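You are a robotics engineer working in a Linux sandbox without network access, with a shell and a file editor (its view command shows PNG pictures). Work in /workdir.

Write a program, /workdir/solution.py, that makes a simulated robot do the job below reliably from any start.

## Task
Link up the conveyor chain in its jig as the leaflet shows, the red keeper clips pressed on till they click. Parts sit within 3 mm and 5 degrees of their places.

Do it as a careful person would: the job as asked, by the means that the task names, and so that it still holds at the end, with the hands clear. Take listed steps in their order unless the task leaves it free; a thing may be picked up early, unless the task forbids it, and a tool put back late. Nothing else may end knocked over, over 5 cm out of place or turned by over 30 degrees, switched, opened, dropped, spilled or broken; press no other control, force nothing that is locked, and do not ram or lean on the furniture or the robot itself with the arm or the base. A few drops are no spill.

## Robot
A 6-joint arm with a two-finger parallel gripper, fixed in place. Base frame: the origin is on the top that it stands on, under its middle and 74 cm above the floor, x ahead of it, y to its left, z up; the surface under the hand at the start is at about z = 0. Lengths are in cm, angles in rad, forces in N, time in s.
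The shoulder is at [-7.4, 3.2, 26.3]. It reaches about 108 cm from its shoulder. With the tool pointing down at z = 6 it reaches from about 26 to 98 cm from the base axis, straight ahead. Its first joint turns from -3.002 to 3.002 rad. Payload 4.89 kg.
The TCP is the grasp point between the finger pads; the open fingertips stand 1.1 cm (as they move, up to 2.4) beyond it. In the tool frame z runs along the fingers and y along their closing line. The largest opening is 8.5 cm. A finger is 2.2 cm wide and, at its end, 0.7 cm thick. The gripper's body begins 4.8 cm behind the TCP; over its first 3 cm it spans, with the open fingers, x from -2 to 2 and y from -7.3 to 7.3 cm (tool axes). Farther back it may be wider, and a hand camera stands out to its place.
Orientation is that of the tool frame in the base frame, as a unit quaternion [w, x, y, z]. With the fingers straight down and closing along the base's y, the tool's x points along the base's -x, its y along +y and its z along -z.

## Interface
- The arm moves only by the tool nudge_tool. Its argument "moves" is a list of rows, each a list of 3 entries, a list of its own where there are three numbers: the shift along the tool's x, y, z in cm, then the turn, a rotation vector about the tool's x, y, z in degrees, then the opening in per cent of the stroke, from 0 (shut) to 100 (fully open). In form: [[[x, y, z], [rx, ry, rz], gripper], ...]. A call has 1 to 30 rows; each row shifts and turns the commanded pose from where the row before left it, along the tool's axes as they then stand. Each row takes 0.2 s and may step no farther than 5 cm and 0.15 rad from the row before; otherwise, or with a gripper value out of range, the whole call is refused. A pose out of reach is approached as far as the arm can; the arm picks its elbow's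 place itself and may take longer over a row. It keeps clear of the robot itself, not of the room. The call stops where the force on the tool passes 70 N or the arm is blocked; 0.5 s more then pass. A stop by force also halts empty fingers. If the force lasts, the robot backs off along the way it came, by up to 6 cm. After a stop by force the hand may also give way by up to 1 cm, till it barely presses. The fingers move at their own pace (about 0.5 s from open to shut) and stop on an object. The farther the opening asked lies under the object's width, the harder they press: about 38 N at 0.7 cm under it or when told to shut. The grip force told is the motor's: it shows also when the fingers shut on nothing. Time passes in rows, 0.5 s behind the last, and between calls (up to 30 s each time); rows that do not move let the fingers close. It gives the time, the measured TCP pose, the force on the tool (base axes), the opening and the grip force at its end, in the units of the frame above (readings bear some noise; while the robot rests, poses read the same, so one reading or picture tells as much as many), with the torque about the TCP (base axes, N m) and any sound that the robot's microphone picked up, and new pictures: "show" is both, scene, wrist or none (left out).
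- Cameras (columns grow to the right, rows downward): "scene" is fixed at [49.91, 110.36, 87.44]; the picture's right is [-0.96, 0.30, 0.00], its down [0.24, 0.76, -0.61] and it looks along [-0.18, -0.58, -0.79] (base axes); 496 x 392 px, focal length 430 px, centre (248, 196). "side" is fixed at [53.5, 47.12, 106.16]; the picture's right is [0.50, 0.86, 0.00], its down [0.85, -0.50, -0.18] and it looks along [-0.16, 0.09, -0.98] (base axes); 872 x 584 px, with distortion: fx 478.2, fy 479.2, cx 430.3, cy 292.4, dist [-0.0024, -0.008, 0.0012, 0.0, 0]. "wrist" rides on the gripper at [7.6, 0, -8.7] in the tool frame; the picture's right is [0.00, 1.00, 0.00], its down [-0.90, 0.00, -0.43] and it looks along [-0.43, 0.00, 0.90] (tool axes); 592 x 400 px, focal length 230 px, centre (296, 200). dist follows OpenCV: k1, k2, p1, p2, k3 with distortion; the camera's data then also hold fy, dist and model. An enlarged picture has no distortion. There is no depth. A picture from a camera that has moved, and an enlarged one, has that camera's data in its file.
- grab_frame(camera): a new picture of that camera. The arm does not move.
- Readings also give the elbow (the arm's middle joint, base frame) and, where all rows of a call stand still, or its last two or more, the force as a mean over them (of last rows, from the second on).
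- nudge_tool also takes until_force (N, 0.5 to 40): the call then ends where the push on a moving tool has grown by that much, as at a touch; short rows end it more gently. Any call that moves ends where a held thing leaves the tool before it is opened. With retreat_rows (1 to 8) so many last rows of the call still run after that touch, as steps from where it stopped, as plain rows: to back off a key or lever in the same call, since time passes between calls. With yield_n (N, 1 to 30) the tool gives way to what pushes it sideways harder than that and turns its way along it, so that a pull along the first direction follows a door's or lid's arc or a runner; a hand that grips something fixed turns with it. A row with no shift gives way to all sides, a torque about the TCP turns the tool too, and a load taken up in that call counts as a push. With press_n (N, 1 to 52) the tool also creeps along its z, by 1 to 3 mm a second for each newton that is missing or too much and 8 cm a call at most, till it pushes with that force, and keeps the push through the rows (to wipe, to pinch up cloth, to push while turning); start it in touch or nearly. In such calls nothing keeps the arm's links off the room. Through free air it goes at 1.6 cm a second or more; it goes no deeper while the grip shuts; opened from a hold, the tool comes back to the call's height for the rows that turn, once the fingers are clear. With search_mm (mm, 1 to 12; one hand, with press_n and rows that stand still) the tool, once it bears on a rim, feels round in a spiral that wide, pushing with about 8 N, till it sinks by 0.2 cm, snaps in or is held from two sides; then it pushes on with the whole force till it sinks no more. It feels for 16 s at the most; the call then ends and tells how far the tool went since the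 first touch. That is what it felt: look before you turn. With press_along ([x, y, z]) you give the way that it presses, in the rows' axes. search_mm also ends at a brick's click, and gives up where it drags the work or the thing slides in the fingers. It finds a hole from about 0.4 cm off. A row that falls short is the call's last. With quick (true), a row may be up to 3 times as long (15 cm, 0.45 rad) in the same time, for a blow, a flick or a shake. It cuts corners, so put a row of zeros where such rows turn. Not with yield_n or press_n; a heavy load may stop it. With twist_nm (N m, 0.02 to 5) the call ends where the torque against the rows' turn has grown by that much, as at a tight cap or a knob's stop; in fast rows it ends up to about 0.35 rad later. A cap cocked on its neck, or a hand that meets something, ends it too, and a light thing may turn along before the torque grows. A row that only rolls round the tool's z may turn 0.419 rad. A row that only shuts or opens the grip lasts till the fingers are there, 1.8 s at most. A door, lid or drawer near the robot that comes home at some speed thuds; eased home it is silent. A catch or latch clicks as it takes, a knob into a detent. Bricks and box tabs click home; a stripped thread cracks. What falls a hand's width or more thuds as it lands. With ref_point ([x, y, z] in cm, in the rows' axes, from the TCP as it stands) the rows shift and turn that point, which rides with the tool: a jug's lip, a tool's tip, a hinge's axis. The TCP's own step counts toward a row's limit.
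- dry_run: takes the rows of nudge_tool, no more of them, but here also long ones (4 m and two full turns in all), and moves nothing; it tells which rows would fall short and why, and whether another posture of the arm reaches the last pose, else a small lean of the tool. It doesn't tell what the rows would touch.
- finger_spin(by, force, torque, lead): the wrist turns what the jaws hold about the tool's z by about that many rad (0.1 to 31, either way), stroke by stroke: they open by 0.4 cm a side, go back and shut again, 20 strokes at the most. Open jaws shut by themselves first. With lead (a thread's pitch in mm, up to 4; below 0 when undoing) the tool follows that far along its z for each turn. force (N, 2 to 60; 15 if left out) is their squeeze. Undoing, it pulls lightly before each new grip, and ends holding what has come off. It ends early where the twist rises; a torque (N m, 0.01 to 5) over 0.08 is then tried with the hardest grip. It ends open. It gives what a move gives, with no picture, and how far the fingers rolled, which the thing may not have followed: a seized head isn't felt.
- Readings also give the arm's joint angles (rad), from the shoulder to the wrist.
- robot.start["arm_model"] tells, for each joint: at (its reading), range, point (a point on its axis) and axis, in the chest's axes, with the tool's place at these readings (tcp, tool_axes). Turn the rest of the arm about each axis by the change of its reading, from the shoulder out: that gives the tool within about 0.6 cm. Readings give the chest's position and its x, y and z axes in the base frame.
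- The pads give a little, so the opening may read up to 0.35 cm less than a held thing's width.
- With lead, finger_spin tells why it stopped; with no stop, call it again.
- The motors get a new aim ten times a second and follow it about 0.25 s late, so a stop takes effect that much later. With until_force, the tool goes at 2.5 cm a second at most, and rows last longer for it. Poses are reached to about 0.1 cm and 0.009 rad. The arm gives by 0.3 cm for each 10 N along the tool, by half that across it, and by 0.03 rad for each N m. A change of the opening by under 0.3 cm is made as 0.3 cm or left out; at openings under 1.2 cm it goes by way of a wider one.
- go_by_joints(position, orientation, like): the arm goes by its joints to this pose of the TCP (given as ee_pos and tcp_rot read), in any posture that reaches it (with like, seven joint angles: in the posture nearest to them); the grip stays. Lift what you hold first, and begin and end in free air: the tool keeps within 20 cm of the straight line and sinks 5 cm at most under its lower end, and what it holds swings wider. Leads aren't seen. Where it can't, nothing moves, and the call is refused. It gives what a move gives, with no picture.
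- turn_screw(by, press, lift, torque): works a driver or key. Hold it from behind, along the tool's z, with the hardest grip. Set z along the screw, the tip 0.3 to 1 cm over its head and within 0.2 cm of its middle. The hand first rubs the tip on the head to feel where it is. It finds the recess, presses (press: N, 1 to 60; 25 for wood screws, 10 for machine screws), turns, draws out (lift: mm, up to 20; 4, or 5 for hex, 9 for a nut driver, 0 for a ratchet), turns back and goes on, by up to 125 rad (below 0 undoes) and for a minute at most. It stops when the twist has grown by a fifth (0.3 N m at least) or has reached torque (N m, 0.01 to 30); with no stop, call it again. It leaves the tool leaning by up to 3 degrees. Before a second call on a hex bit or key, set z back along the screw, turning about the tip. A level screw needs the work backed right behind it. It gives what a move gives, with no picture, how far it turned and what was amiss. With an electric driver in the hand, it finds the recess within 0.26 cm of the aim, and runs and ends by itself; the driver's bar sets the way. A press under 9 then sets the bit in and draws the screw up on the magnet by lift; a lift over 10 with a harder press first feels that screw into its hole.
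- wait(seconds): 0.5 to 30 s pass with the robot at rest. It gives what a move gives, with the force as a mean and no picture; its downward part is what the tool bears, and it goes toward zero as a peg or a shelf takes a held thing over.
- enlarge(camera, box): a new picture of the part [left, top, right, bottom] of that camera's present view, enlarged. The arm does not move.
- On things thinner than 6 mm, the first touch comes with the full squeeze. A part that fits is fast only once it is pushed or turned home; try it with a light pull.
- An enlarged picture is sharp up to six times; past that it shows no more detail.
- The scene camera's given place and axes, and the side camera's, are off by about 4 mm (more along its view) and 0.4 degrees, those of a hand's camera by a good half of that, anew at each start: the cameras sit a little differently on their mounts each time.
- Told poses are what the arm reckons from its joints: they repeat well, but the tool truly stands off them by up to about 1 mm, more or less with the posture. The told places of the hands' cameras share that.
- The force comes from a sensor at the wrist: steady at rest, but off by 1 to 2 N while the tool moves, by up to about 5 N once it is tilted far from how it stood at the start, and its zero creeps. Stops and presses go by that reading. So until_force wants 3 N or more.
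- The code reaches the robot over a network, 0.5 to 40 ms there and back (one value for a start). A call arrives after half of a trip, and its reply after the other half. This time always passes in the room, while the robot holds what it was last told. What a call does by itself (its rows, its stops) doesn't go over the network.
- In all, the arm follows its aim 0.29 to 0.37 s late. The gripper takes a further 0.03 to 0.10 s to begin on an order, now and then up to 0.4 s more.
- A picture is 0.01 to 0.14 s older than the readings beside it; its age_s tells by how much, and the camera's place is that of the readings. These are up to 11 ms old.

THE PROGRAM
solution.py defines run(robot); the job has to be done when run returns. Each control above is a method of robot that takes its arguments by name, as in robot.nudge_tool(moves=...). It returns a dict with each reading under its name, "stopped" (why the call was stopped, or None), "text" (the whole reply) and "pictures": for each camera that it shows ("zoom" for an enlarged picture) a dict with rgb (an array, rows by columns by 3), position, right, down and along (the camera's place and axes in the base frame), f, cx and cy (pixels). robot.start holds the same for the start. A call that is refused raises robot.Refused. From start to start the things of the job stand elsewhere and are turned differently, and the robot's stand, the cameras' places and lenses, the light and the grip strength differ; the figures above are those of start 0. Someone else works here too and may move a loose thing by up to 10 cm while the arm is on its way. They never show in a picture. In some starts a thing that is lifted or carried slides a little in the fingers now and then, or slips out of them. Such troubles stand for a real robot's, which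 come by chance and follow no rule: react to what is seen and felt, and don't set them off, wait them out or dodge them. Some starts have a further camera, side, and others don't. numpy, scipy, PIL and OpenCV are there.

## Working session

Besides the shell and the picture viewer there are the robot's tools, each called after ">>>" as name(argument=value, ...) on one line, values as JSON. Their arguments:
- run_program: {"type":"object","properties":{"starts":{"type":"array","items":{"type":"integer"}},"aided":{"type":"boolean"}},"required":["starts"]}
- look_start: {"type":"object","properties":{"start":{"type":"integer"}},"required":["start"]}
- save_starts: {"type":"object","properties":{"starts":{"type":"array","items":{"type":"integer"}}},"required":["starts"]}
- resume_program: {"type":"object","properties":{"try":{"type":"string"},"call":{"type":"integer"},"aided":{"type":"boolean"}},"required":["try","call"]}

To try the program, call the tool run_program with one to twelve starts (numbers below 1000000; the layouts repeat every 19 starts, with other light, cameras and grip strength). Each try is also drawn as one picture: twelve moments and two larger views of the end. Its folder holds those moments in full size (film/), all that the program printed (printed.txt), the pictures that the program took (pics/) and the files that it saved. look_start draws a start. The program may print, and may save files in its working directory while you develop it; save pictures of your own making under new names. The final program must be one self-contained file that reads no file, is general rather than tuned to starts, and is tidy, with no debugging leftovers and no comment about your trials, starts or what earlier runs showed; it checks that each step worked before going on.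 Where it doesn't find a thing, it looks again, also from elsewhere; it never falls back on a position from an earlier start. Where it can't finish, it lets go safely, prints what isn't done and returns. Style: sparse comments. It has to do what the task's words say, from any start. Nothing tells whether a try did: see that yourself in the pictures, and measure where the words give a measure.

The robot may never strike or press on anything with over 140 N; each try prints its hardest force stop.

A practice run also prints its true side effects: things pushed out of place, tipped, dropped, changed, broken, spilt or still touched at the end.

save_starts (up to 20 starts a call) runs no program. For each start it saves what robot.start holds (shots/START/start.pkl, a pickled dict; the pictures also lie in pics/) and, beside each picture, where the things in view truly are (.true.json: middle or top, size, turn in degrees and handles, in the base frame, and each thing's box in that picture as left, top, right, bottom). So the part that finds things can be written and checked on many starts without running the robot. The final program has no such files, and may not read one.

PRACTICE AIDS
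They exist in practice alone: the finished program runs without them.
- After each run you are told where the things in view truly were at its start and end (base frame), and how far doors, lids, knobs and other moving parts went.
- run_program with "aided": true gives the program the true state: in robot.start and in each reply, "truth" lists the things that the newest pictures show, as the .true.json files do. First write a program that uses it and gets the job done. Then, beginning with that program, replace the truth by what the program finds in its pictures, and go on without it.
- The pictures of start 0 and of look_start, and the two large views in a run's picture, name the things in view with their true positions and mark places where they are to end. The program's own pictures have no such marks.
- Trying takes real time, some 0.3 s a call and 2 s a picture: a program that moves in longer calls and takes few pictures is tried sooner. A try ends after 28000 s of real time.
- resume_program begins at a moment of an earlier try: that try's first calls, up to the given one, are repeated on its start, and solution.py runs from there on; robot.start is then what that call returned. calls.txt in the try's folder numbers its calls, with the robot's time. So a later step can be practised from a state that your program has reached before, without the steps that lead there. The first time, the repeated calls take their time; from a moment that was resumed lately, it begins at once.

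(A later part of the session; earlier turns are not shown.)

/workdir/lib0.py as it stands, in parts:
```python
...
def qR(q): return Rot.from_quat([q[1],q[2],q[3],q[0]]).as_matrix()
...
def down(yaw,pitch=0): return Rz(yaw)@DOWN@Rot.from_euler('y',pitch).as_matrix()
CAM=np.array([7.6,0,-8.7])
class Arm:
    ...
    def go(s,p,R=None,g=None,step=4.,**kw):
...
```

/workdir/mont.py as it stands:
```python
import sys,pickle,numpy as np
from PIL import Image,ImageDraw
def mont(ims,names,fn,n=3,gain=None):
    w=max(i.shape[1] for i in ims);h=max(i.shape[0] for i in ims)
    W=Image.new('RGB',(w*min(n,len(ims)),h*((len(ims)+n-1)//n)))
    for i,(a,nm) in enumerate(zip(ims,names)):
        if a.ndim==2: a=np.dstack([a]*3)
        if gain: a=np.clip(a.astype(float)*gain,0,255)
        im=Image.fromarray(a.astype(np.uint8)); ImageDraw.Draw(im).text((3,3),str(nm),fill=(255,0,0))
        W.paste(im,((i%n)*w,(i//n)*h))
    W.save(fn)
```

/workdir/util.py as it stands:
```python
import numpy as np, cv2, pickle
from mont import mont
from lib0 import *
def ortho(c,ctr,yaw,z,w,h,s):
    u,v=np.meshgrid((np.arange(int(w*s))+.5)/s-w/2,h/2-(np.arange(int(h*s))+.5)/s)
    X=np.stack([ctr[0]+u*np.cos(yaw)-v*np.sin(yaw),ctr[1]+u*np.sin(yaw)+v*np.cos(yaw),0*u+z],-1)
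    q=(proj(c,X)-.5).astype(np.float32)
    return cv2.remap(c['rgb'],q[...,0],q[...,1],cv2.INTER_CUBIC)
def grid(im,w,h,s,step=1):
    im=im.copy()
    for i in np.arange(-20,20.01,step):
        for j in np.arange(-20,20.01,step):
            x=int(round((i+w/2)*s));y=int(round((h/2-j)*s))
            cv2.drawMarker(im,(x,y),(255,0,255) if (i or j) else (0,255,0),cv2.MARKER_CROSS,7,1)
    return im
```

View /workdir/tmp/a.png

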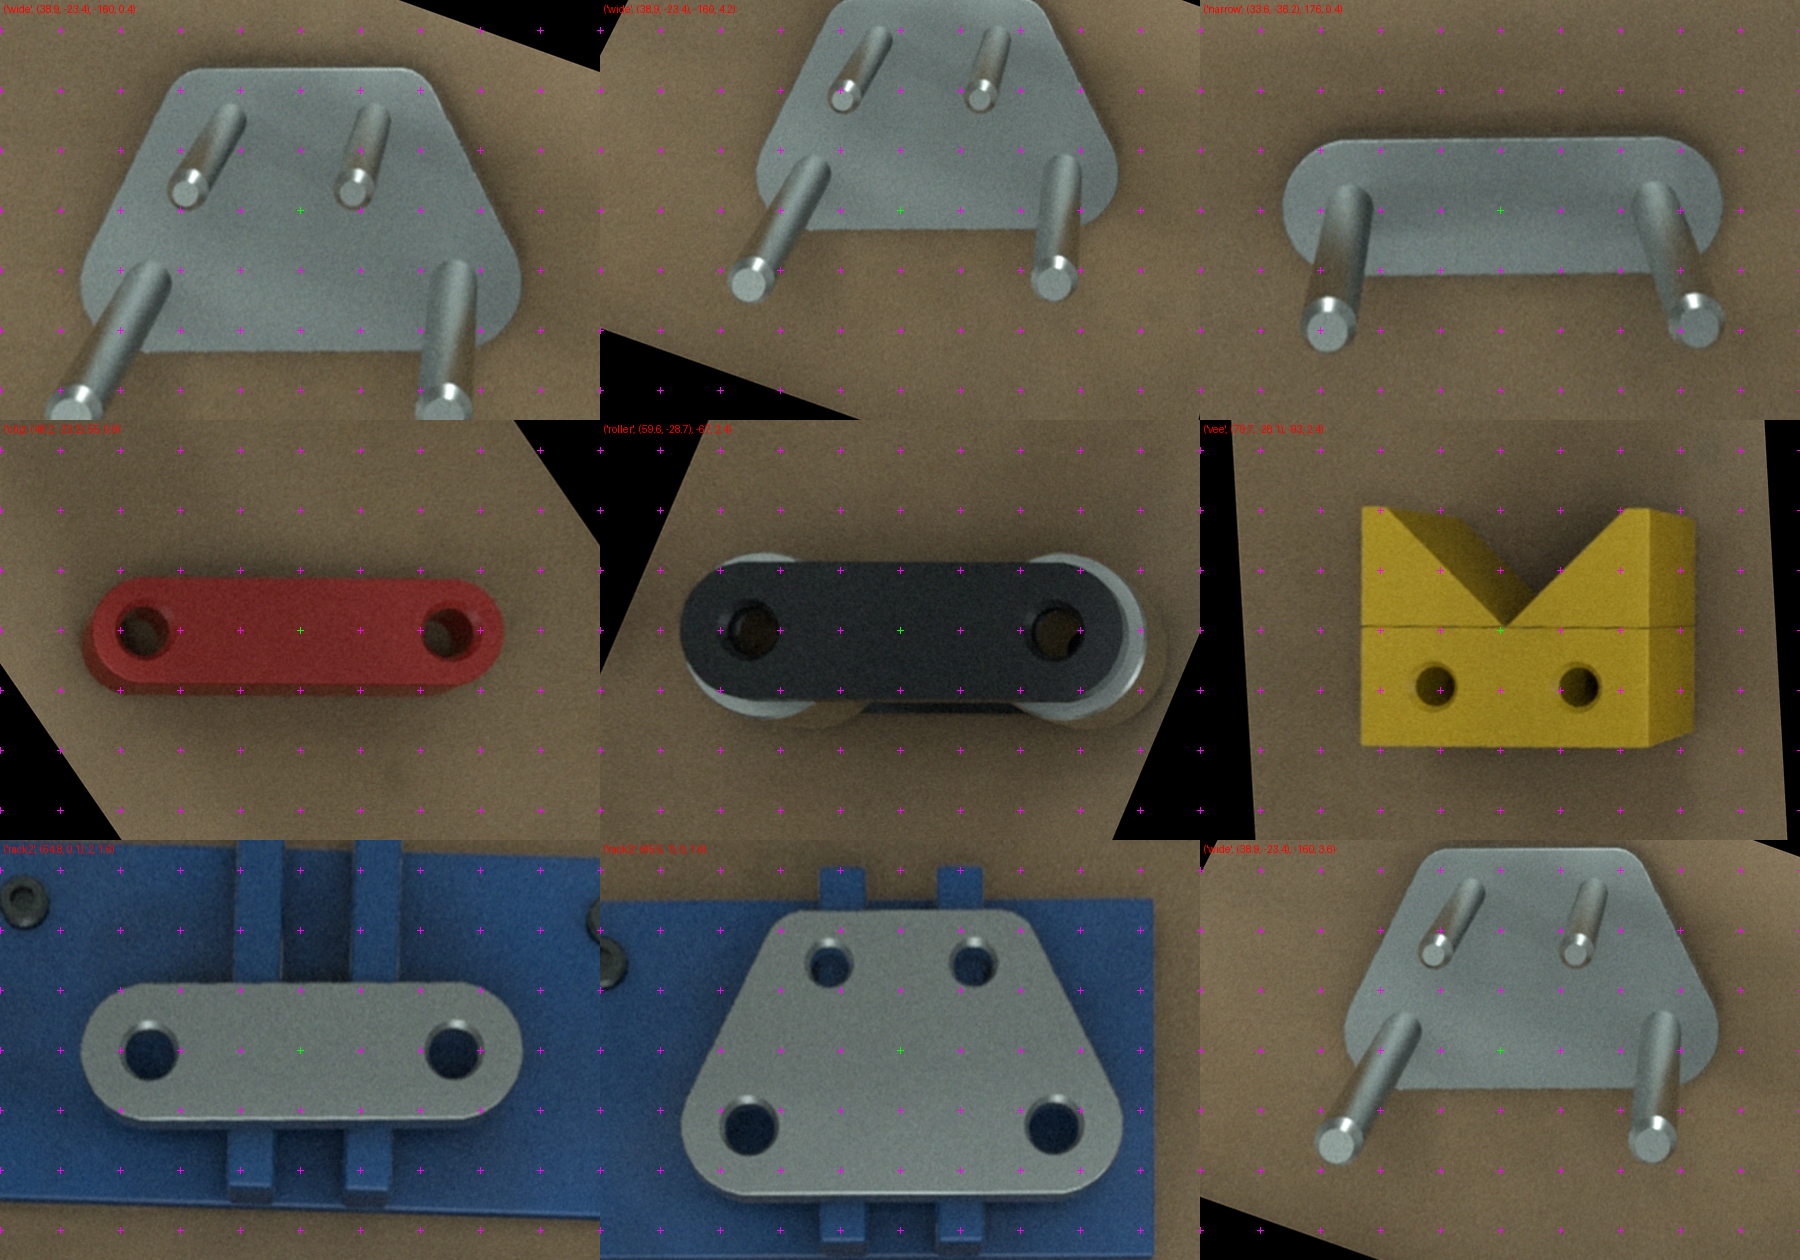

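View /workdir/tmp/b.png

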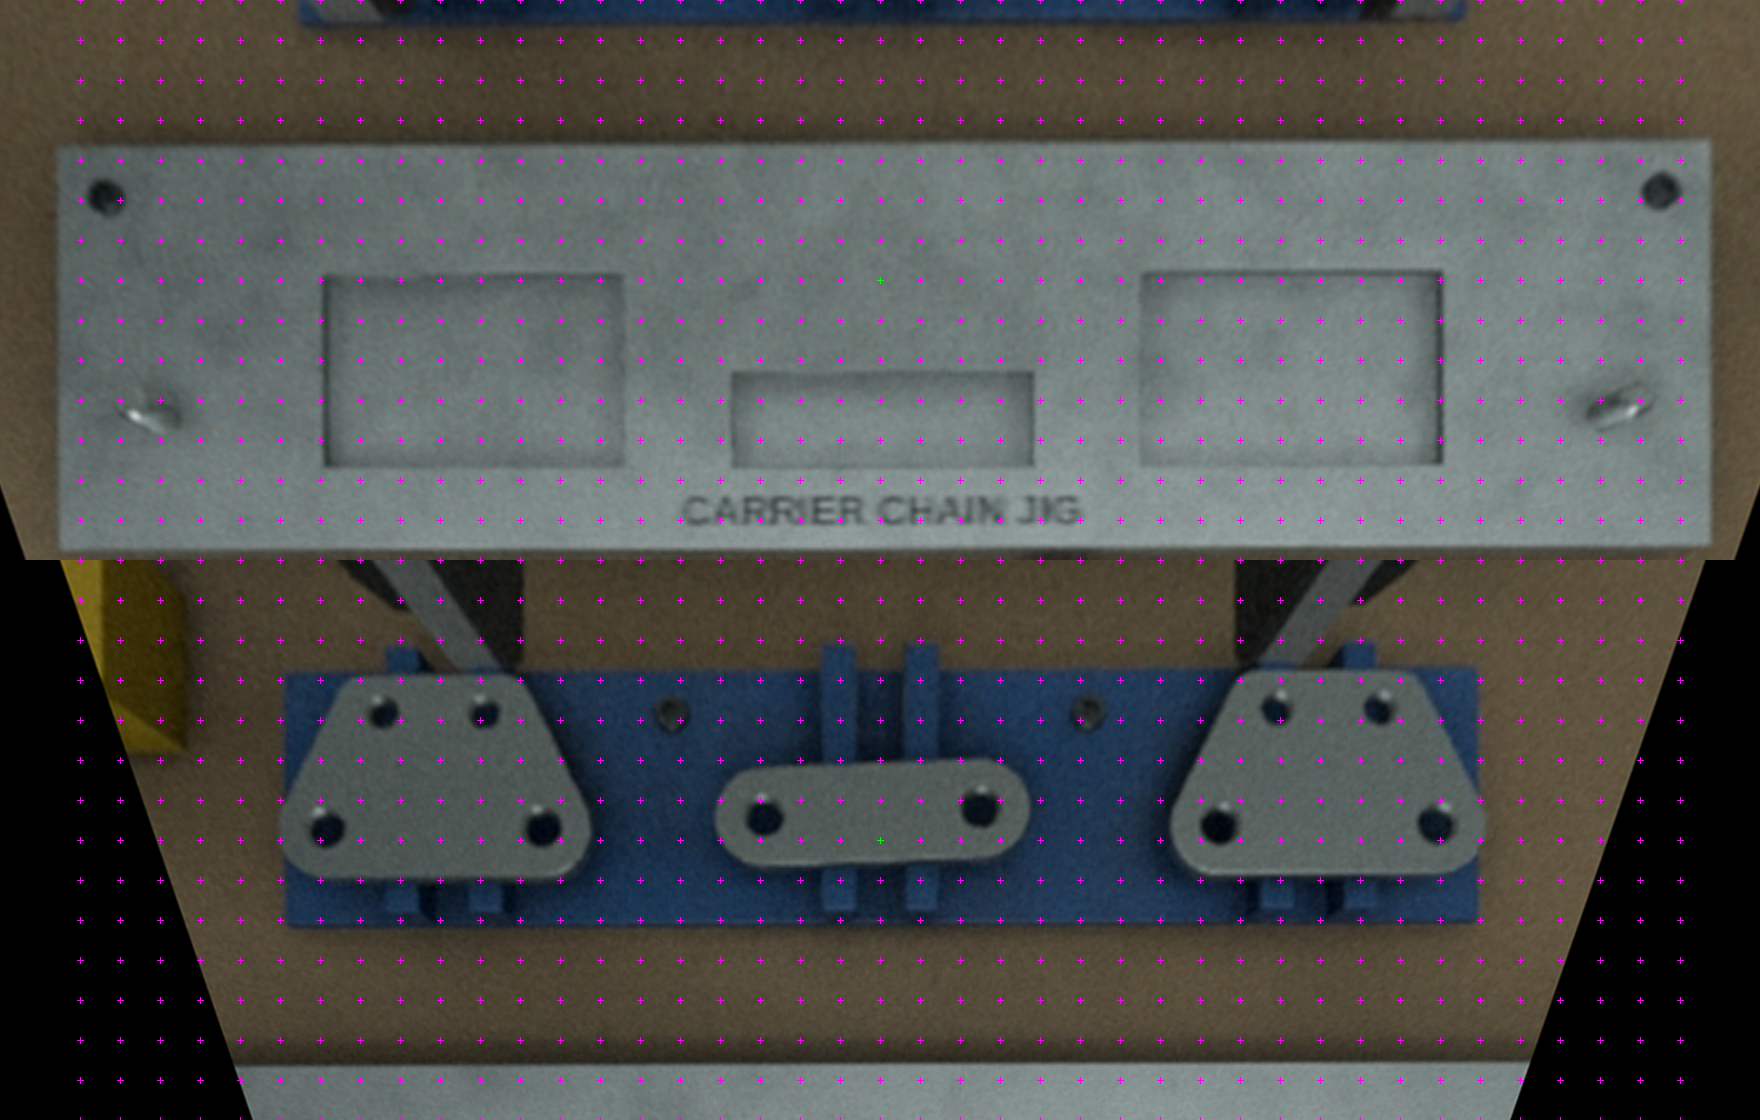

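```bash
cd /workdir; cat lib0.py > solution.py; cat >> solution.py <<'E'
def run(robot):
    a=Arm(robot)
    out={}
    yaw=np.pi/2
    R=down(yaw)
    def rep(t,p,R):
        print(t,'err',np.round(a.p-p,3),np.round(Rot.from_matrix(a.R@R.T).as_rotvec(),4),'F',a.last['wrist_force'],'w',a.last['width'],'t',a.last['time'])
    p=np.array([50,-35,10.])
    a.go([52,-10,33],down(.7))
    for i in range(3):
        a.go(p,R); rep('go',p,R)
    a.last=robot.wait(seconds=1); rep('wait',p,R)
    print({k:v for k,v in a.last.items() if k not in('pictures',)})
    def touch(xy,z0,g):
        a.go([xy[0],xy[1],z0+2],R,g); a.go([xy[0],xy[1],z0],R,g)
        f0=robot.wait(seconds=.5)['wrist_force']
        r=a.last=robot.nudge_tool(moves=[[[0,0,.1],[0,0,0],g]]*25,until_force=4)
        r2=a.last=robot.wait(seconds=.5)
        print(xy,g,'z',r['ee_pos'],r['wrist_force'],r['stopped'],'|',r2['ee_pos'],np.round(np.array(r2['wrist_force'])-f0,2),'w',r2['width'])
        r=a.last=robot.nudge_tool(moves=[[[0,0,.2],[0,0,0],g],[[0,0,0],[0,0,0],g],[[0,0,0],[0,0,0],g]])
        print('     +2mm',r['ee_pos'],np.round(np.array(r['wrist_force'])-f0,2),r['width'])
        a.go([xy[0],xy[1],z0+2],R,g)
        return r
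    for g in (100,90,80,70,55,40,27,15,0):
        r=touch((50,-35),3,g)
    print(r['text'])
    a.go([50,-35,10],R,0)
    a.go([55,-8,10],R,0)
    touch((55,-8),4.5,0)
    touch((44.9,-11.2),4.5,0)
    a.go([37.3,-12.4,8],R,0)
    touch((37.3,-12.4),6.2,0)
    a.go([37.3,-12.4,10],R,0)
    a.go([55,2.5,8],R,15)
    touch((55,2.7),4.5,15)
    a.go([55,-10,12],R,100)
    views=[]
    for (yw,pt,X,d,z) in [(90,0,[55,-11,1.2],22,1.5),(0,0,[55,-11,1.2],22,1.5),(180,0,[55,-11,1.2],22,1.5),(135,0,[55,-11,1.2],22,1.5),(45,0,[55,-11,1.2],22,1.5),(90,-.4,[55,-11,1.2],22,1.5),(90,.3,[55,-11,1.2],22,1.5),(90,0,[55,-11,1.2],36,2),
                          (90,0,[43,-11,1.2],16,1.8),(90,0,[55,-11,1.2],16,1.8),(90,0,[67,-11,1.2],16,1.8),(0,0,[43,-11,1.2],16,1.8),(0,0,[55,-11,1.2],16,1.8),(0,0,[67,-11,1.2],16,1.8),(180,0,[67,-11,1.2],16,1.8),(180,0,[55,-11,1.2],16,1.8),(180,0,[43,-11,1.2],16,1.8)]:
        R=down(np.radians(yw),pt); al=R@np.array([-0.43,0,0.9]); X=np.array(X,float)
        if abs(Rot.from_matrix(a.R@R.T).magnitude())>2: a.go(a.p,down(np.pi/2))
        a.go(X-al*d-R@CAM,R); rep('view',X-al*d-R@CAM,R)
        c=robot.enlarge(camera='wrist',box=[296-296/z,200-200/z,296+296/z,200+200/z])
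        views.append((c['pictures']['zoom'],a.p,a.R,a.last['joint angles']))
    print({k:v for k,v in c.items() if k not in('pictures',)})
    pickle.dump(views,open('out.pkl','wb'))
E
```

```text
(no output)
```

>>> run_program(starts=[12])

```text
start 12: the program ran to its end; ended at 170 s after 138 calls; force stops 0; side effects: none; picture: runs/006_start12/film.png
truly, at the start (base frame, cm): wide pin link middle [38.9, -23.4, 2.1], turned -160.0 degrees; wide side plate middle [44.5, 1.0, 1.4], turned 0.0 degrees; narrow pin link middle [33.6, -36.2, 2.1], turned 176.0 degrees; narrow side plate middle [54.8, 0.1, 1.4], turned 2.0 degrees; wide pin link middle [27.3, -0.6, 2.1], turned 68.0 degrees; wide side plate middle [65.5, 1.0, 1.4], turned 0.0 degrees; black roller link middle [82.7, -7.9, 1.2], turned -30.0 degrees; black roller link middle [59.6, -28.7, 1.2], turned -67.0 degrees; black roller link middle [89.0, -28.6, 1.2], turned -105.0 degrees; black roller link middle [69.0, -42.1, 1.2], turned -135.0 degrees; yellow vee carrier middle [35.0, 4.5, 1.2], turned 0.0 degrees; yellow vee carrier middle [79.7, -28.1, 1.2], turned -93.0 degrees; red keeper clip middle [58.6, -19.3, 0.5], turned 65.0 degrees; red keeper clip middle [48.2, -23.2, 0.5], turned 55.0 degrees; red keeper clip middle [68.6, -29.1, 0.5], turned -28.0 degrees; leaflet middle [51.2, 18.6, 13.3], turned -1.0 degrees
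truly, at the end (base frame, cm): wide pin link middle [38.9, -23.4, 2.1], turned -160.0 degrees; wide side plate middle [44.5, 1.0, 1.4], turned 0.0 degrees; narrow pin link middle [33.6, -36.2, 2.1], turned 176.0 degrees; narrow side plate middle [54.8, 0.1, 1.4], turned 2.0 degrees; wide pin link middle [27.3, -0.6, 2.1], turned 68.0 degrees; wide side plate middle [65.5, 1.0, 1.4], turned 0.0 degrees; black roller link middle [82.7, -7.9, 1.2], turned -30.0 degrees; black roller link middle [59.6, -28.7, 1.2], turned -67.0 degrees; black roller link middle [89.0, -28.6, 1.2], turned -105.0 degrees; black roller link middle [69.0, -42.1, 1.2], turned -135.0 degrees; yellow vee carrier middle [35.0, 4.5, 1.2], turned 0.0 degrees; yellow vee carrier middle [79.7, -28.1, 1.2], turned -93.0 degrees; red keeper clip middle [58.6, -19.3, 0.5], turned 65.0 degrees; red keeper clip middle [48.2, -23.2, 0.5], turned 55.0 degrees; red keeper clip middle [68.6, -29.1, 0.5], turned -28.0 degrees; leaflet middle [51.2, 18.6, 13.3], turned -1.0 degrees
 0.1, 0.5] stopped in row 15: the force on the tool changed by as much as was asked; the commanded pose now lies on the row's line, as far along as the tool got | [44.88, -11.1, 3.21] [0.6 0.4 0. ] w 0.0
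     +2mm [44.88, -11.1, 3.2] [-0.6  1.3  5.8] 0.0
(37.3, -12.4) 0 z [37.29, -12.43, 4.99] [-0.2, 0.1, 0.8] stopped in row 14: the force on the tool changed by as much as was asked; the commanded pose now lies on the row's line, as far along as the tool got | [37.29, -12.43, 4.99] [-0.1 -0.2  0.6] w 0.0
     +2mm [37.29, -12.42, 4.99] [-0.8  0.7  6.3] 0.0
(55, 2.7) 15 z [54.99, 2.73, 3.65] [-0.1, 0.0, 1.0] stopped in row 12: the force on the tool changed by as much as was asked; the commanded pose now lies on the row's line, as far along as the tool got | [54.99, 2.73, 3.66] [0.5 0.2 0.5] w 1.28
     +2mm [55.01, 2.73, 3.65] [-0.6  0.5  5.5] 1.28
view err [-0.01 -0.04  0.01] [0.     0.     0.0028] F [-0.3, 0.2, -0.2] w 8.52 t 135.1
view err [ 0.04  0.07 -0.01] [ 0.     0.    -0.002] F [0.0, -0.6, 0.3] w 8.52 t 138.1
view err [-1.23  0.11 -0.04] [-0.0061  0.0041 -0.5613] F [-0.1, -0.2, 0.3] w 8.52 t 143.6
view err [-0.005 -0.015  0.03 ] [-0.0015 -0.0037 -0.0005] F [-0.4, 0.4, 0.2] w 8.52 t 144.6
view err [-0.025  0.055 -0.01 ] [-0.0018 -0.0008  0.0031] F [-0.4, 0.2, 0.0] w 8.52 t 147.6
view err [ 0.02  -0.064  0.021] [ 0.0031  0.0022 -0.0039] F [-1.2, 0.2, 0.4] w 8.52 t 149.7
view err [0.    0.027 0.046] [ 0.0018 -0.006  -0.002 ] F [0.6, -0.3, -0.1] w 8.52 t 151.5
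view err [ 0.06  0.02 -0.01] [-0.0014  0.0071  0.0057] F [0.0, 0.0, -0.3] w 8.52 t 152.9
view err [0.06 0.03 0.04] [-0.0028 -0.0057 -0.0028] F [-0.3, -0.2, 0.6] w 8.52 t 154.8
view err [ 0.    0.07 -0.14] [-0.0014  0.0071 -0.0028] F [-0.2, 0.4, 0.4] w 8.52 t 156.0
view err [ 0.02 -0.01  0.01] [ 0.0042 -0.0014  0.0057] F [-0.3, -0.2, 0.1] w 8.52 t 157.4
view err [-0.08  0.06 -0.01] [-0.004 -0.006 -0.006] F [-0.2, 0.1, 0.0] w 8.52 t 160.4
view err [ 0.03  0.06 -0.05] [0.002 0.008 0.004] F [-0.3, 0.2, -0.1] w 8.52 t 162.1
view err [0.03 0.01 0.01] [ 0.     0.    -0.002] F [0.1, 0.2, -0.1] w 8.52 t 163.3
view err [0.46 0.21 0.01] [-0.0061  0.004  -0.4725] F [0.1, -0.1, 0.0] w 8.52 t 168.8
view err [12.27  0.29  0.03] [-0.004   0.002  -0.4744] F [0.2, 0.1, -0.2] w 8.52 t 169.6
view err [2.392e+01 4.100e-01 2.000e-02] [-0.0182  0.     -0.4744] F [0.0, -0.1, 0.3] w 8.52 t 170.4
{'stopped': None, 'text': '1.80 times; it has an f, cx and cy of its own', '1.80 times; it has an f, cx and cy of its own': ''}
```

```bash
cd /workdir; sed 's/the force on the tool changed by as much as was asked; the commanded pose now lies on the row.s line, as far along as the tool got//' runs/006_start12/printed.txt | head -52
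```

```text
go err [-0.09 -0.06  0.02] [ 0.0014 -0.0014 -0.0028] F [-0.2, 0.1, 0.0] w 8.52 t 4.6
go err [ 0.1  -0.04  0.06] [-0.0014 -0.0042 -0.0028] F [-0.1, 0.2, 0.1] w 8.52 t 5.4
go err [0.06 0.04 0.03] [-0.0085  0.0028  0.0057] F [-0.3, -0.6, 0.0] w 8.52 t 6.2
wait err [0.07 0.04 0.03] [-0.0085  0.0028  0.0057] F [-0.4, -0.5, 0.1] w 8.52 t 7.7
{'stopped': None, 'text': 'time: 7.7\nee_pos: [50.07, -34.96, 10.03]\ntcp_rot: [0.004, 0.709, -0.705, 0.002]\nwrist_force: [-0.4, -0.5, 0.1]\nmean force: [-0.35, -0.46, 0.0]\nft_torque: [0.08, -0.04, -0.02]\nwidth: 8.52\ngrasp_force: 0.0\njoint angles: [-0.908, 0.471, 0.0, 1.97, 2.445, 1.578, -2.485]\nelbow: [18.4, -14.8, 64.2]\nchest position: [0.01, -0.0, 26.31]\nchest axes: [[1.0, 0.0, 0.0], [0.0, 1.0, 0.0], [0.0, 0.0, 1.0]]', 'time': 7.7, 'ee_pos': [50.07, -34.96, 10.03], 'tcp_rot': [0.004, 0.709, -0.705, 0.002], 'wrist_force': [-0.4, -0.5, 0.1], 'mean force': [-0.35, -0.46, 0.0], 'ft_torque': [0.08, -0.04, -0.02], 'width': 8.52, 'grasp_force': 0.0, 'joint angles': [-0.908, 0.471, 0.0, 1.97, 2.445, 1.578, -2.485], 'elbow': [18.4, -14.8, 64.2], 'chest position': [0.01, -0.0, 26.31], 'chest axes': [[1.0, 0.0, 0.0], [0.0, 1.0, 0.0], [0.0, 0.0, 1.0]]}
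(50, -35) 100 z [50.0, -35.07, 1.12] [-0.6, 0.4, 1.0] stopped in row 22:  | [50.0, -35.07, 1.12] [-0.3  0.6  0.8] w 8.52
     +2mm [50.01, -35.07, 1.1] [-0.8  1.6  4.9] 8.57
(50, -35) 90 z [50.04, -35.05, 1.4] [0.1, 0.1, 0.8] stopped in row 18:  | [50.04, -35.05, 1.4] [-0.1  0.1  0.6] w 7.72
     +2mm [50.05, -35.06, 1.38] [-0.5  1.4  5.2] 7.75
(50, -35) 80 z [49.99, -34.99, 1.71] [-0.8, 0.1, 0.9] stopped in row 16:  | [50.0, -34.99, 1.71] [-0.6  0.2  0.5] w 6.8
     +2mm [50.01, -34.99, 1.7] [-1.   1.3  4.9] 6.83
(50, -35) 70 z [50.1, -34.96, 1.91] [0.0, 0.3, 0.6] stopped in row 14:  | [50.11, -34.96, 1.91] [0.  0.2 0.4] w 6.0
     +2mm [50.11, -34.96, 1.9] [-0.7  1.5  5.3] 6.04
(50, -35) 55 z [50.07, -35.02, 2.19] [-0.2, 0.0, 0.7] stopped in row 11:  | [50.07, -35.02, 2.19] [-0.1 -0.5  0.5] w 4.73
     +2mm [50.08, -35.02, 2.19] [-1.1  0.9  5.4] 4.73
(50, -35) 40 z [50.02, -34.98, 2.35] [0.1, -0.1, 0.2] stopped in row 8:  | [50.02, -34.98, 2.35] [0.3 0.2 0.2] w 3.43
     +2mm [50.04, -34.98, 2.33] [-0.7  1.6  4.6] 3.43
(50, -35) 27 z [49.96, -35.04, 2.45] [-0.2, 0.1, 0.8] stopped in row 8:  | [49.96, -35.04, 2.45] [0.  0.2 0.2] w 2.31
     +2mm [49.98, -35.04, 2.44] [-0.8  1.2  4.8] 2.36
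(50, -35) 15 z [49.98, -34.99, 2.45] [-0.2, 0.2, 1.0] stopped in row 8:  | [49.98, -34.99, 2.45] [-0.2  0.3  0.6] w 1.33
     +2mm [49.99, -34.99, 2.45] [-1.2  1.6  5.5] 1.33
(50, -35) 0 z [50.02, -34.99, 2.4] [-0.2, -0.1, 0.8] stopped in row 8:  | [50.02, -34.99, 2.4] [-0.3 -0.4  0. ] w 0.0
     +2mm [50.02, -34.99, 2.4] [-1.3  0.6  5.2] 0.0
time: 89.5
ee_pos: [50.02, -34.99, 2.4]
tcp_rot: [0.0, -0.706, 0.708, 0.0]
wrist_force: [-1.3, 1.0, 5.7]
mean force: [-1.39, 1.2, 5.52]
ft_torque: [0.04, 0.01, -0.01]
width: 0.0
grasp_force: 25.4
joint angles: [-0.913, 0.632, 0.0, 1.988, 2.62, 1.571, -2.48]
elbow: [21.9, -19.38, 60.6]
joints allow a turn about the tool's z of: [5.411, -0.524]
chest position: [0.01, -0.0, 26.31]
chest axes: [[1.0, 0.0, 0.0001], [0.0, 1.0, -0.0001], [-0.0001, 0.0001, 1.0]]
(55, -8) 0 z [55.01, -8.01, 3.63] [-0.3, 0.0, 0.7] stopped in row 12:  | [55.01, -8.01, 3.63] [0.  0.  0.2] w 0.0
     +2mm [55.01, -8.01, 3.62] [-1.4  0.6  5.2] 0.0
(44.9, -11.2) 0 z [44.88, -11.11, 3.21] [0.2, 0.1, 0.5] stopped in row 15:  | [44.88, -11.1, 3.21] [0.6 0.4 0. ] w 0.0
     +2mm [44.88, -11.1, 3.2] [-0.6  1.3  5.8] 0.0
(37.3, -12.4) 0 z [37.29, -12.43, 4.99] [-0.2, 0.1, 0.8] stopped in row 14:  | [37.29, -12.43, 4.99] [-0.1 -0.2  0.6] w 0.0
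     +2mm [37.29, -12.42, 4.99] [-0.8  0.7  6.3] 0.0
(55, 2.7) 15 z [54.99, 2.73, 3.65] [-0.1, 0.0, 1.0] stopped in row 12:  | [54.99, 2.73, 3.66] [0.5 0.2 0.5] w 1.28
     +2mm [55.01, 2.73, 3.65] [-0.6  0.5  5.5] 1.28
view err [-0.01 -0.04  0.01] [0.     0.     0.0028] F [-0.3, 0.2, -0.2] w 8.52 t 135.1
view err [ 0.04  0.07 -0.01] [ 0.     0.    -0.002] F [0.0, -0.6, 0.3] w 8.52 t 138.1
view err [-1.23  0.11 -0.04] [-0.0061  0.0041 -0.5613] F [-0.1, -0.2, 0.3] w 8.52 t 143.6
view err [-0.005 -0.015  0.03 ] [-0.0015 -0.0037 -0.0005] F [-0.4, 0.4, 0.2] w 8.52 t 144.6
view err [-0.025  0.055 -0.01 ] [-0.0018 -0.0008  0.0031] F [-0.4, 0.2, 0.0] w 8.52 t 147.6
view err [ 0.02  -0.064  0.021] [ 0.0031  0.0022 -0.0039] F [-1.2, 0.2, 0.4] w 8.52 t 149.7
view err [0.    0.027 0.046] [ 0.0018 -0.006  -0.002 ] F [0.6, -0.3, -0.1] w 8.52 t 151.5
view err [ 0.06  0.02 -0.01] [-0.0014  0.0071  0.0057] F [0.0, 0.0, -0.3] w 8.52 t 152.9
```

```bash
cd /workdir; python3 -c "
from util import *
v=pickle.load(open('runs/006_start12/out.pkl','rb'))
for c,p,R,j in v: print(j, np.round(R.T@(c['position']-p),3), np.round(R.T@c['along'],4))
for s in range(19):
    d=pickle.load(open(f'shots/{s}/start.pkl','rb')); c=d['pictures']['wrist'];R=qR(d['tcp_rot']);p=d['ee_pos']
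    print(s,np.round(R.T@(c['position']-p),3), np.round(R.T@c['along'],4),c['f'],c['cx'],c['cy'],c.get('dist'),d['arm_model']['point'][0],d['joint angles'],[k for k in d['pictures'] if 'dist' in d['pictures'][k]])
"
cat lib0.py > solution.py; cat >> solution.py <<'E'
def run(robot):
    a=Arm(robot)
    cp=a.p; cR=a.R
    def mv(d,rv=(0,0,0),n=1,**kw):
        nonlocal cp,cR
        rows=[[list(map(float,d)),list(map(float,rv)),60]]*n
        for i in range(n):
            cp=cp+cR@np.array(d); cR=cR@Rot.from_rotvec(np.radians(rv)).as_matrix()
        a.last=robot.nudge_tool(moves=rows,**kw)
        print(d,rv,n,list(kw),'err',np.round(a.p-cp,3),np.round(Rot.from_matrix(a.R@cR.T).as_rotvec(),4),a.last['time'])
    mv([0,0,0]);mv([0,0,0])
    mv([0,-4,0],n=10); mv([0,0,4],n=5)
    for i in range(3): mv([0,0,0])
    for i in range(6): mv([.03,0,0])
    for i in range(6): mv([0,.1,0])
    for i in range(6): mv([0,0,.3])
    for i in range(6): mv([0,0,-1])
    for i in range(4): mv([0,0,0],[.2,0,0])
    for i in range(4): mv([0,0,0],[0,0,.3])
    for i in range(4): mv([0,0,.2],n=10,until_force=5)
    for i in range(4): mv([0,0,-.2],n=10)
    for i in range(4): mv([2*(-1)**i,0,0],n=3)
E
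```

```text
[-0.525, 0.328, 0.0, 2.117, 2.443, 1.573, -2.1] [ 7.63   0.052 -8.69 ] [-4.299e-01  7.000e-04  9.029e-01]
[-0.508, 0.286, 0.0, 2.18, 2.466, 1.571, -0.506] [ 7.64  -0.055 -8.73 ] [-4.311e-01 -4.000e-04  9.023e-01]
[-0.48, 0.332, 0.0, 2.11, 2.44, 1.576, -3.06] [ 7.526  0.112 -8.726] [-0.4291 -0.0014  0.9032]
[-0.503, 0.347, 0.0, 2.087, 2.436, 1.571, -2.859] [ 7.556  0.068 -8.702] [-0.4309 -0.001   0.9024]
[-0.525, 0.3, 0.0, 2.157, 2.459, 1.574, -1.314] [ 7.615  0.022 -8.724] [-4.298e-01 -1.000e-04  9.030e-01]
[-0.74, 0.442, 0.0, 1.962, 2.122, 1.276, -2.347] [ 7.625  0.081 -8.709] [-0.4315 -0.0017  0.9022]
[-0.325, 0.342, 0.0, 2.176, 2.621, 1.852, -1.908] [ 7.598  0.067 -8.723] [-4.298e-01 -8.000e-04  9.029e-01]
[-0.621, 0.159, 0.0, 1.922, 2.077, 1.576, -2.197] [ 7.602  0.074 -8.689] [-0.4302 -0.002   0.9027]
[-0.627, 0.264, 0.0, 2.491, 2.758, 1.571, -2.194] [ 7.625  0.059 -8.679] [-0.4309  0.      0.9024]
[-0.475, 0.445, 0.0, 2.159, 2.597, 1.576, -2.042] [ 7.612  0.06  -8.709] [-4.307e-01 -5.000e-04  9.026e-01]
[-0.387, 0.623, 0.0, 1.806, 2.429, 1.567, -1.962] [ 7.603  0.051 -8.722] [-4.294e-01 -9.000e-04  9.031e-01]
[-0.632, 0.276, 0.0, 2.47, 2.752, 1.571, -0.627] [ 7.618 -0.041 -8.716] [-0.4304  0.0015  0.9027]
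[-0.482, 0.456, 0.0, 2.131, 2.58, 1.573, -0.485] [ 7.6   -0.042 -8.72 ] [-4.314e-01  3.000e-04  9.021e-01]
[-0.391, 0.637, 0.0, 1.78, 2.417, 1.571, -0.389] [ 7.62  -0.015 -8.69 ] [-4.319e-01  8.000e-04  9.019e-01]
[-0.393, 0.621, 0.0, 1.81, 2.428, 1.576, -3.06] [ 7.528  0.086 -8.698] [-0.4298 -0.0018  0.9029]
[-0.393, 0.618, 0.0, 1.817, 2.431, 1.576, -3.06] [ 7.532  0.033 -8.688] [-4.306e-01  1.000e-04  9.025e-01]
[-0.387, 0.613, 0.0, 1.829, 2.442, 1.588, -3.054] [ 7.554  0.08  -8.698] [-0.4307 -0.0017  0.9024]
0 [ 7.53e+00 -5.00e-03 -8.73e+00] [-4.293e-01  5.000e-04  9.032e-01] 229.9 296.0 200.0 None [6.0, 0.0, 0.0] [1.339, 0.401, 0.0, 1.56, 1.963, 1.571, 1.34] ['side']
1 [ 7.57 -0.05 -8.65] [-0.4319  0.      0.902 ] 229.9 296.0 200.0 None [6.0, 0.0, 0.0] [-1.216, 0.255, 0.0, 1.672, 1.927, 1.571, -1.216] ['side']
2 [ 7.63   0.033 -8.71 ] [-4.294e-01 -3.000e-04  9.031e-01] 229.9 296.0 200.0 None [6.0, 0.0, 0.0] [-0.709, -0.073, 0.0, 2.051, 1.977, 1.573, -0.709] ['side']
3 [ 7.50e+00 -5.00e-03 -8.68e+00] [-4.295e-01 -2.000e-04  9.031e-01] 229.9 296.0 200.0 None [6.0, 0.0, 0.0] [0.564, -0.188, 0.0, 1.773, 1.585, 1.571, 0.562] ['side']
4 [ 7.62e+00 -5.00e-03 -8.72e+00] [-0.4314 -0.      0.9022] 229.9 296.0 200.0 None [6.0, 0.0, 0.0] [-0.693, -0.197, 0.0, 2.091, 1.895, 1.571, -0.693] ['side']
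5 [ 7.48  0.02 -8.71] [-4.314e-01 -2.000e-04  9.022e-01] 229.9 296.0 200.0 None [6.0, 0.0, 0.0] [1.452, 0.358, 0.0, 1.386, 1.745, 1.571, 1.452] ['side']
6 [ 7.61  0.03 -8.71] [-4.304e-01  1.000e-04  9.027e-01] 229.9 296.0 200.0 None [6.0, 0.0, 0.0] [-1.29, -0.108, 0.0, 1.967, 1.861, 1.571, -1.29] ['side']
7 [ 7.53   0.045 -8.71 ] [-4.299e-01  2.000e-04  9.030e-01] 229.9 296.0 200.0 None [6.0, 0.0, 0.0] [1.428, -0.051, 0.0, 1.859, 1.808, 1.571, 1.428] ['side']
8 [ 7.59  0.02 -8.73] [-4.300e-01  6.000e-04  9.029e-01] 229.9 296.0 200.0 None [6.0, 0.0, 0.0] [-0.55, 0.192, 0.0, 1.669, 1.859, 1.571, -0.55] ['side']
9 [ 7.64 -0.06 -8.71] [-4.306e-01  2.000e-04  9.025e-01] 229.9 296.0 200.0 None [6.0, 0.0, 0.0] [-1.332, 0.094, 0.0, 1.881, 1.976, 1.571, -1.332] ['side']
10 [ 7.59 -0.08 -8.71] [-4.304e-01 -2.000e-04  9.027e-01] 229.9 296.0 200.0 None [6.0, 0.0, 0.0] [0.508, 0.033, 0.0, 1.915, 1.948, 1.571, 0.508] ['side']
11 [ 7.63  -0.045 -8.72 ] [-4.295e-01 -8.000e-04  9.031e-01] 229.9 296.0 200.0 None [6.0, 0.0, 0.0] [-1.122, 0.136, 0.0, 1.754, 1.89, 1.571, -1.124] ['side']
12 [ 7.623 -0.035 -8.725] [-4.303e-01 -5.000e-04  9.028e-01] 229.9 296.0 200.0 None [6.0, 0.0, 0.0] [0.061, 0.007, 0.0, 1.869, 1.878, 1.571, 0.061] ['side']
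13 [ 7.51  0.05 -8.71] [-4.321e-01  4.000e-04  9.018e-01] 229.9 296.0 200.0 None [6.0, 0.0, 0.0] [-1.115, -0.014, 0.0, 2.004, 1.991, 1.571, -1.115] ['side']
14 [ 7.527  0.095 -8.725] [-0.4307  0.0016  0.9024] 229.9 296.0 200.0 None [6.0, 0.0, 0.0] [-1.581, -0.213, 0.0, 2.051, 1.836, 1.573, -1.583] ['side']
15 [ 7.647 -0.04  -8.685] [-0.4324  0.001   0.9017] 229.9 296.0 200.0 None [6.0, 0.0, 0.0] [-0.443, -0.101, 0.0, 2.03, 1.927, 1.571, -0.442] ['side']
16 [ 7.54  0.05 -8.71] [-0.4304 -0.002   0.9027] 229.9 296.0 200.0 None [6.0, 0.0, 0.0] [-0.405, 0.141, 0.0, 1.899, 2.042, 1.571, -0.405] ['side']
17 [ 7.52 -0.05 -8.7 ] [-4.314e-01  7.000e-04  9.022e-01] 229.9 296.0 200.0 None [6.0, 0.0, 0.0] [1.573, 0.236, 0.0, 1.702, 1.937, 1.571, 1.573] ['side']
18 [ 7.56  -0.063 -8.71 ] [-4.288e-01  7.000e-04  9.034e-01] 229.9 296.0 200.0 None [6.0, 0.0, 0.0] [-0.908, -0.272, 0.0, 2.171, 1.899, 1.571, -0.908] ['side']
```

>>> run_program(starts=[12])

```text
start 12: the program ran to its end; ended at 61 s after 51 calls; force stops 0; side effects: none; picture: runs/007_start12/film.png
truly, at the start (base frame, cm): wide pin link middle [38.9, -23.4, 2.1], turned -160.0 degrees; wide side plate middle [44.5, 1.0, 1.4], turned 0.0 degrees; narrow pin link middle [33.6, -36.2, 2.1], turned 176.0 degrees; narrow side plate middle [54.8, 0.1, 1.4], turned 2.0 degrees; wide pin link middle [27.3, -0.6, 2.1], turned 68.0 degrees; wide side plate middle [65.5, 1.0, 1.4], turned 0.0 degrees; black roller link middle [82.7, -7.9, 1.2], turned -30.0 degrees; black roller link middle [59.6, -28.7, 1.2], turned -67.0 degrees; black roller link middle [89.0, -28.6, 1.2], turned -105.0 degrees; black roller link middle [69.0, -42.1, 1.2], turned -135.0 degrees; yellow vee carrier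 middle [35.0, 4.5, 1.2], turned 0.0 degrees; yellow vee carrier middle [79.7, -28.1, 1.2], turned -93.0 degrees; red keeper clip middle [58.6, -19.3, 0.5], turned 65.0 degrees; red keeper clip middle [48.2, -23.2, 0.5], turned 55.0 degrees; red keeper clip middle [68.6, -29.1, 0.5], turned -28.0 degrees; leaflet middle [51.2, 18.6, 13.3], turned -1.0 degrees
truly, at the end (base frame, cm): wide pin link middle [38.9, -23.4, 2.1], turned -160.0 degrees; wide side plate middle [44.5, 1.0, 1.4], turned 0.0 degrees; narrow pin link middle [33.6, -36.2, 2.1], turned 176.0 degrees; narrow side plate middle [54.8, 0.1, 1.4], turned 2.0 degrees; wide pin link middle [27.3, -0.6, 2.1], turned 68.0 degrees; wide side plate middle [65.5, 1.0, 1.4], turned 0.0 degrees; black roller link middle [82.7, -7.9, 1.2], turned -30.0 degrees; black roller link middle [59.6, -28.7, 1.2], turned -67.0 degrees; black roller link middle [89.0, -28.6, 1.2], turned -105.0 degrees; black roller link middle [69.0, -42.1, 1.2], turned -135.0 degrees; yellow vee carrier middle [35.0, 4.5, 1.2], turned 0.0 degrees; yellow vee carrier middle [79.7, -28.1, 1.2], turned -93.0 degrees; red keeper clip middle [58.6, -19.3, 0.5], turned 65.0 degrees; red keeper clip middle [48.2, -23.2, 0.5], turned 55.0 degrees; red keeper clip middle [68.6, -29.1, 0.5], turned -28.0 degrees; leaflet middle [51.2, 18.6, 13.3], turned -1.0 degrees
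 0.3] (0, 0, 0) 1 [] err [-0.051  0.03   0.   ] [-0.     0.002  0.   ] 20.9
[0, 0, 0.3] (0, 0, 0) 1 [] err [-0.031  0.03   0.04 ] [-0.     0.002  0.   ] 21.7
[0, 0, 0.3] (0, 0, 0) 1 [] err [-0.122 -0.02   0.03 ] [-0.     0.002  0.   ] 22.6
[0, 0, 0.3] (0, 0, 0) 1 [] err [-0.042  0.05   0.01 ] [-0.002  0.002 -0.   ] 23.4
[0, 0, -1] (0, 0, 0) 1 [] err [-0.06  0.03  0.03] [-0.002 -0.    -0.002] 24.2
[0, 0, -1] (0, 0, 0) 1 [] err [-0.068  0.03  -0.03 ] [-0.     0.002  0.   ] 25.0
[0, 0, -1] (0, 0, 0) 1 [] err [-0.076  0.04   0.01 ] [-0.     0.002  0.   ] 25.8
[0, 0, -1] (0, 0, 0) 1 [] err [-0.034 -0.01   0.01 ] [-0.002  0.002 -0.   ] 26.7
[0, 0, -1] (0, 0, 0) 1 [] err [-0.052  0.01  -0.04 ] [-0.     0.002  0.   ] 27.5
[0, 0, -1] (0, 0, 0) 1 [] err [-0.06  0.04  0.02] [-0.002  0.002 -0.   ] 28.3
[0, 0, 0] [0.2, 0, 0] 1 [] err [-0.05  0.04  0.01] [0.0035 0.002  0.    ] 29.1
[0, 0, 0] [0.2, 0, 0] 1 [] err [-0.06  0.04  0.  ] [0.007 0.002 0.   ] 29.9
[0, 0, 0] [0.2, 0, 0] 1 [] err [-0.05  0.03  0.01] [-0.0035  0.002  -0.    ] 30.8
[0, 0, 0] [0.2, 0, 0] 1 [] err [-0.05  0.03  0.01] [0.002 0.002 0.   ] 31.6
[0, 0, 0] [0, 0, 0.3] 1 [] err [-0.05  0.03  0.01] [-0.      0.0021  0.0052] 32.4
[0, 0, 0] [0, 0, 0.3] 1 [] err [-0.05  0.03  0.01] [-0.      0.0021  0.0025] 33.2
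[0, 0, 0] [0, 0, 0.3] 1 [] err [-0.05  0.03  0.01] [-0.      0.0021 -0.0023] 34.1
[0, 0, 0] [0, 0, 0.3] 1 [] err [-0.05  0.03  0.  ] [-0.      0.0022  0.0029] 34.9
[0, 0, 0.2] (0, 0, 0) 10 ['until_force'] err [-0.014 -0.032  0.02 ] [-0.      0.0022  0.0029] 37.5
[0, 0, 0.2] (0, 0, 0) 10 ['until_force'] err [-0.039 -0.014  0.06 ] [0.002  0.0022 0.0029] 40.1
[0, 0, 0.2] (0, 0, 0) 10 ['until_force'] err [-0.063 -0.046  0.04 ] [0.002  0.0022 0.0029] 42.8
[0, 0, 0.2] (0, 0, 0) 10 ['until_force'] err [-0.067 -0.028  0.029] [-0.      0.0022  0.0029] 45.4
[0, 0, -0.2] (0, 0, 0) 10 [] err [-0.093 -0.006  0.03 ] [-0.      0.0022  0.0029] 48.0
[0, 0, -0.2] (0, 0, 0) 10 [] err [-0.069 -0.054 -0.   ] [-0.      0.0022  0.0029] 50.6
[0, 0, -0.2] (0, 0, 0) 10 [] err [-0.034 -0.042 -0.02 ] [-0.      0.0022  0.0029] 53.2
[0, 0, -0.2] (0, 0, 0) 10 [] err [-0.04 -0.06  0.02] [-0.      0.0022  0.0029] 55.9
[2, 0, 0] (0, 0, 0) 3 [] err [-0.101 -0.003  0.004] [0.0019 0.0001 0.001 ] 57.1
[-2, 0, 0] (0, 0, 0) 3 [] err [-0.01  0.03  0.04] [-0.      0.0062  0.0029] 58.3
[2, 0, 0] (0, 0, 0) 3 [] err [-0.091 -0.023 -0.006] [0.0019 0.0002 0.003 ] 59.5
[-2, 0, 0] (0, 0, 0) 3 [] err [-0.03  0.04  0.01] [-0.      0.0062  0.0029] 60.8
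```

```bash
cd /workdir; head -22 runs/007_start12/printed.txt
```

```text
[0, 0, 0] (0, 0, 0) 1 [] err [0.   0.01 0.  ] [0. 0. 0.] 1.1
[0, 0, 0] (0, 0, 0) 1 [] err [0.   0.01 0.  ] [0. 0. 0.] 1.9
[0, -4, 0] (0, 0, 0) 10 [] err [-0.05 -0.04  0.07] [0.002 0.002 0.   ] 4.5
[0, 0, 4] (0, 0, 0) 5 [] err [-0.09 -0.01 -0.  ] [-0.     0.004  0.   ] 6.1
[0, 0, 0] (0, 0, 0) 1 [] err [-0.09 -0.01  0.03] [-0.     0.002  0.   ] 6.9
[0, 0, 0] (0, 0, 0) 1 [] err [-0.08 -0.01  0.03] [-0.     0.002  0.   ] 7.8
[0, 0, 0] (0, 0, 0) 1 [] err [-0.09 -0.01  0.03] [-0.     0.002  0.   ] 8.6
[0.03, 0, 0] (0, 0, 0) 1 [] err [-0.05 -0.01  0.03] [-0.     0.002  0.   ] 9.4
[0.03, 0, 0] (0, 0, 0) 1 [] err [-0.02 -0.01  0.03] [-0.     0.002  0.   ] 10.2
[0.03, 0, 0] (0, 0, 0) 1 [] err [ 0.01 -0.02  0.03] [-0.     0.002  0.   ] 11.1
[0.03, 0, 0] (0, 0, 0) 1 [] err [-0.13 -0.02  0.02] [-0.     0.002  0.   ] 11.9
[0.03, 0, 0] (0, 0, 0) 1 [] err [-0.1  -0.02  0.03] [-0.     0.002  0.   ] 12.7
[0.03, 0, 0] (0, 0, 0) 1 [] err [-0.07 -0.02  0.03] [-0.     0.002  0.   ] 13.5
[0, 0.1, 0] (0, 0, 0) 1 [] err [-0.04  0.02  0.02] [-0.002  0.002 -0.   ] 14.3
[0, 0.1, 0] (0, 0, 0) 1 [] err [-0.05 -0.08  0.02] [-0.     0.002  0.   ] 15.2
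[0, 0.1, 0] (0, 0, 0) 1 [] err [-0.019 -0.02   0.04 ] [-0.     0.002  0.   ] 16.0
[0, 0.1, 0] (0, 0, 0) 1 [] err [-0.099 -0.06   0.04 ] [-0.     0.002  0.   ] 16.8
[0, 0.1, 0] (0, 0, 0) 1 [] err [-0.059 -0.01   0.01 ] [-0.002  0.002 -0.   ] 17.6
[0, 0.1, 0] (0, 0, 0) 1 [] err [-0.059  0.05   0.01 ] [-0.002  0.002 -0.002] 18.4
[0, 0, 0.3] (0, 0, 0) 1 [] err [-0.059  0.04   0.03 ] [-0.     0.002  0.   ] 19.3
[0, 0, 0.3] (0, 0, 0) 1 [] err [-0.07  0.05  0.  ] [-0.002  0.002 -0.   ] 20.1
[0, 0, 0.3] (0, 0, 0) 1 [] err [-0.051  0.03   0.   ] [-0.     0.002  0.   ] 20.9
```

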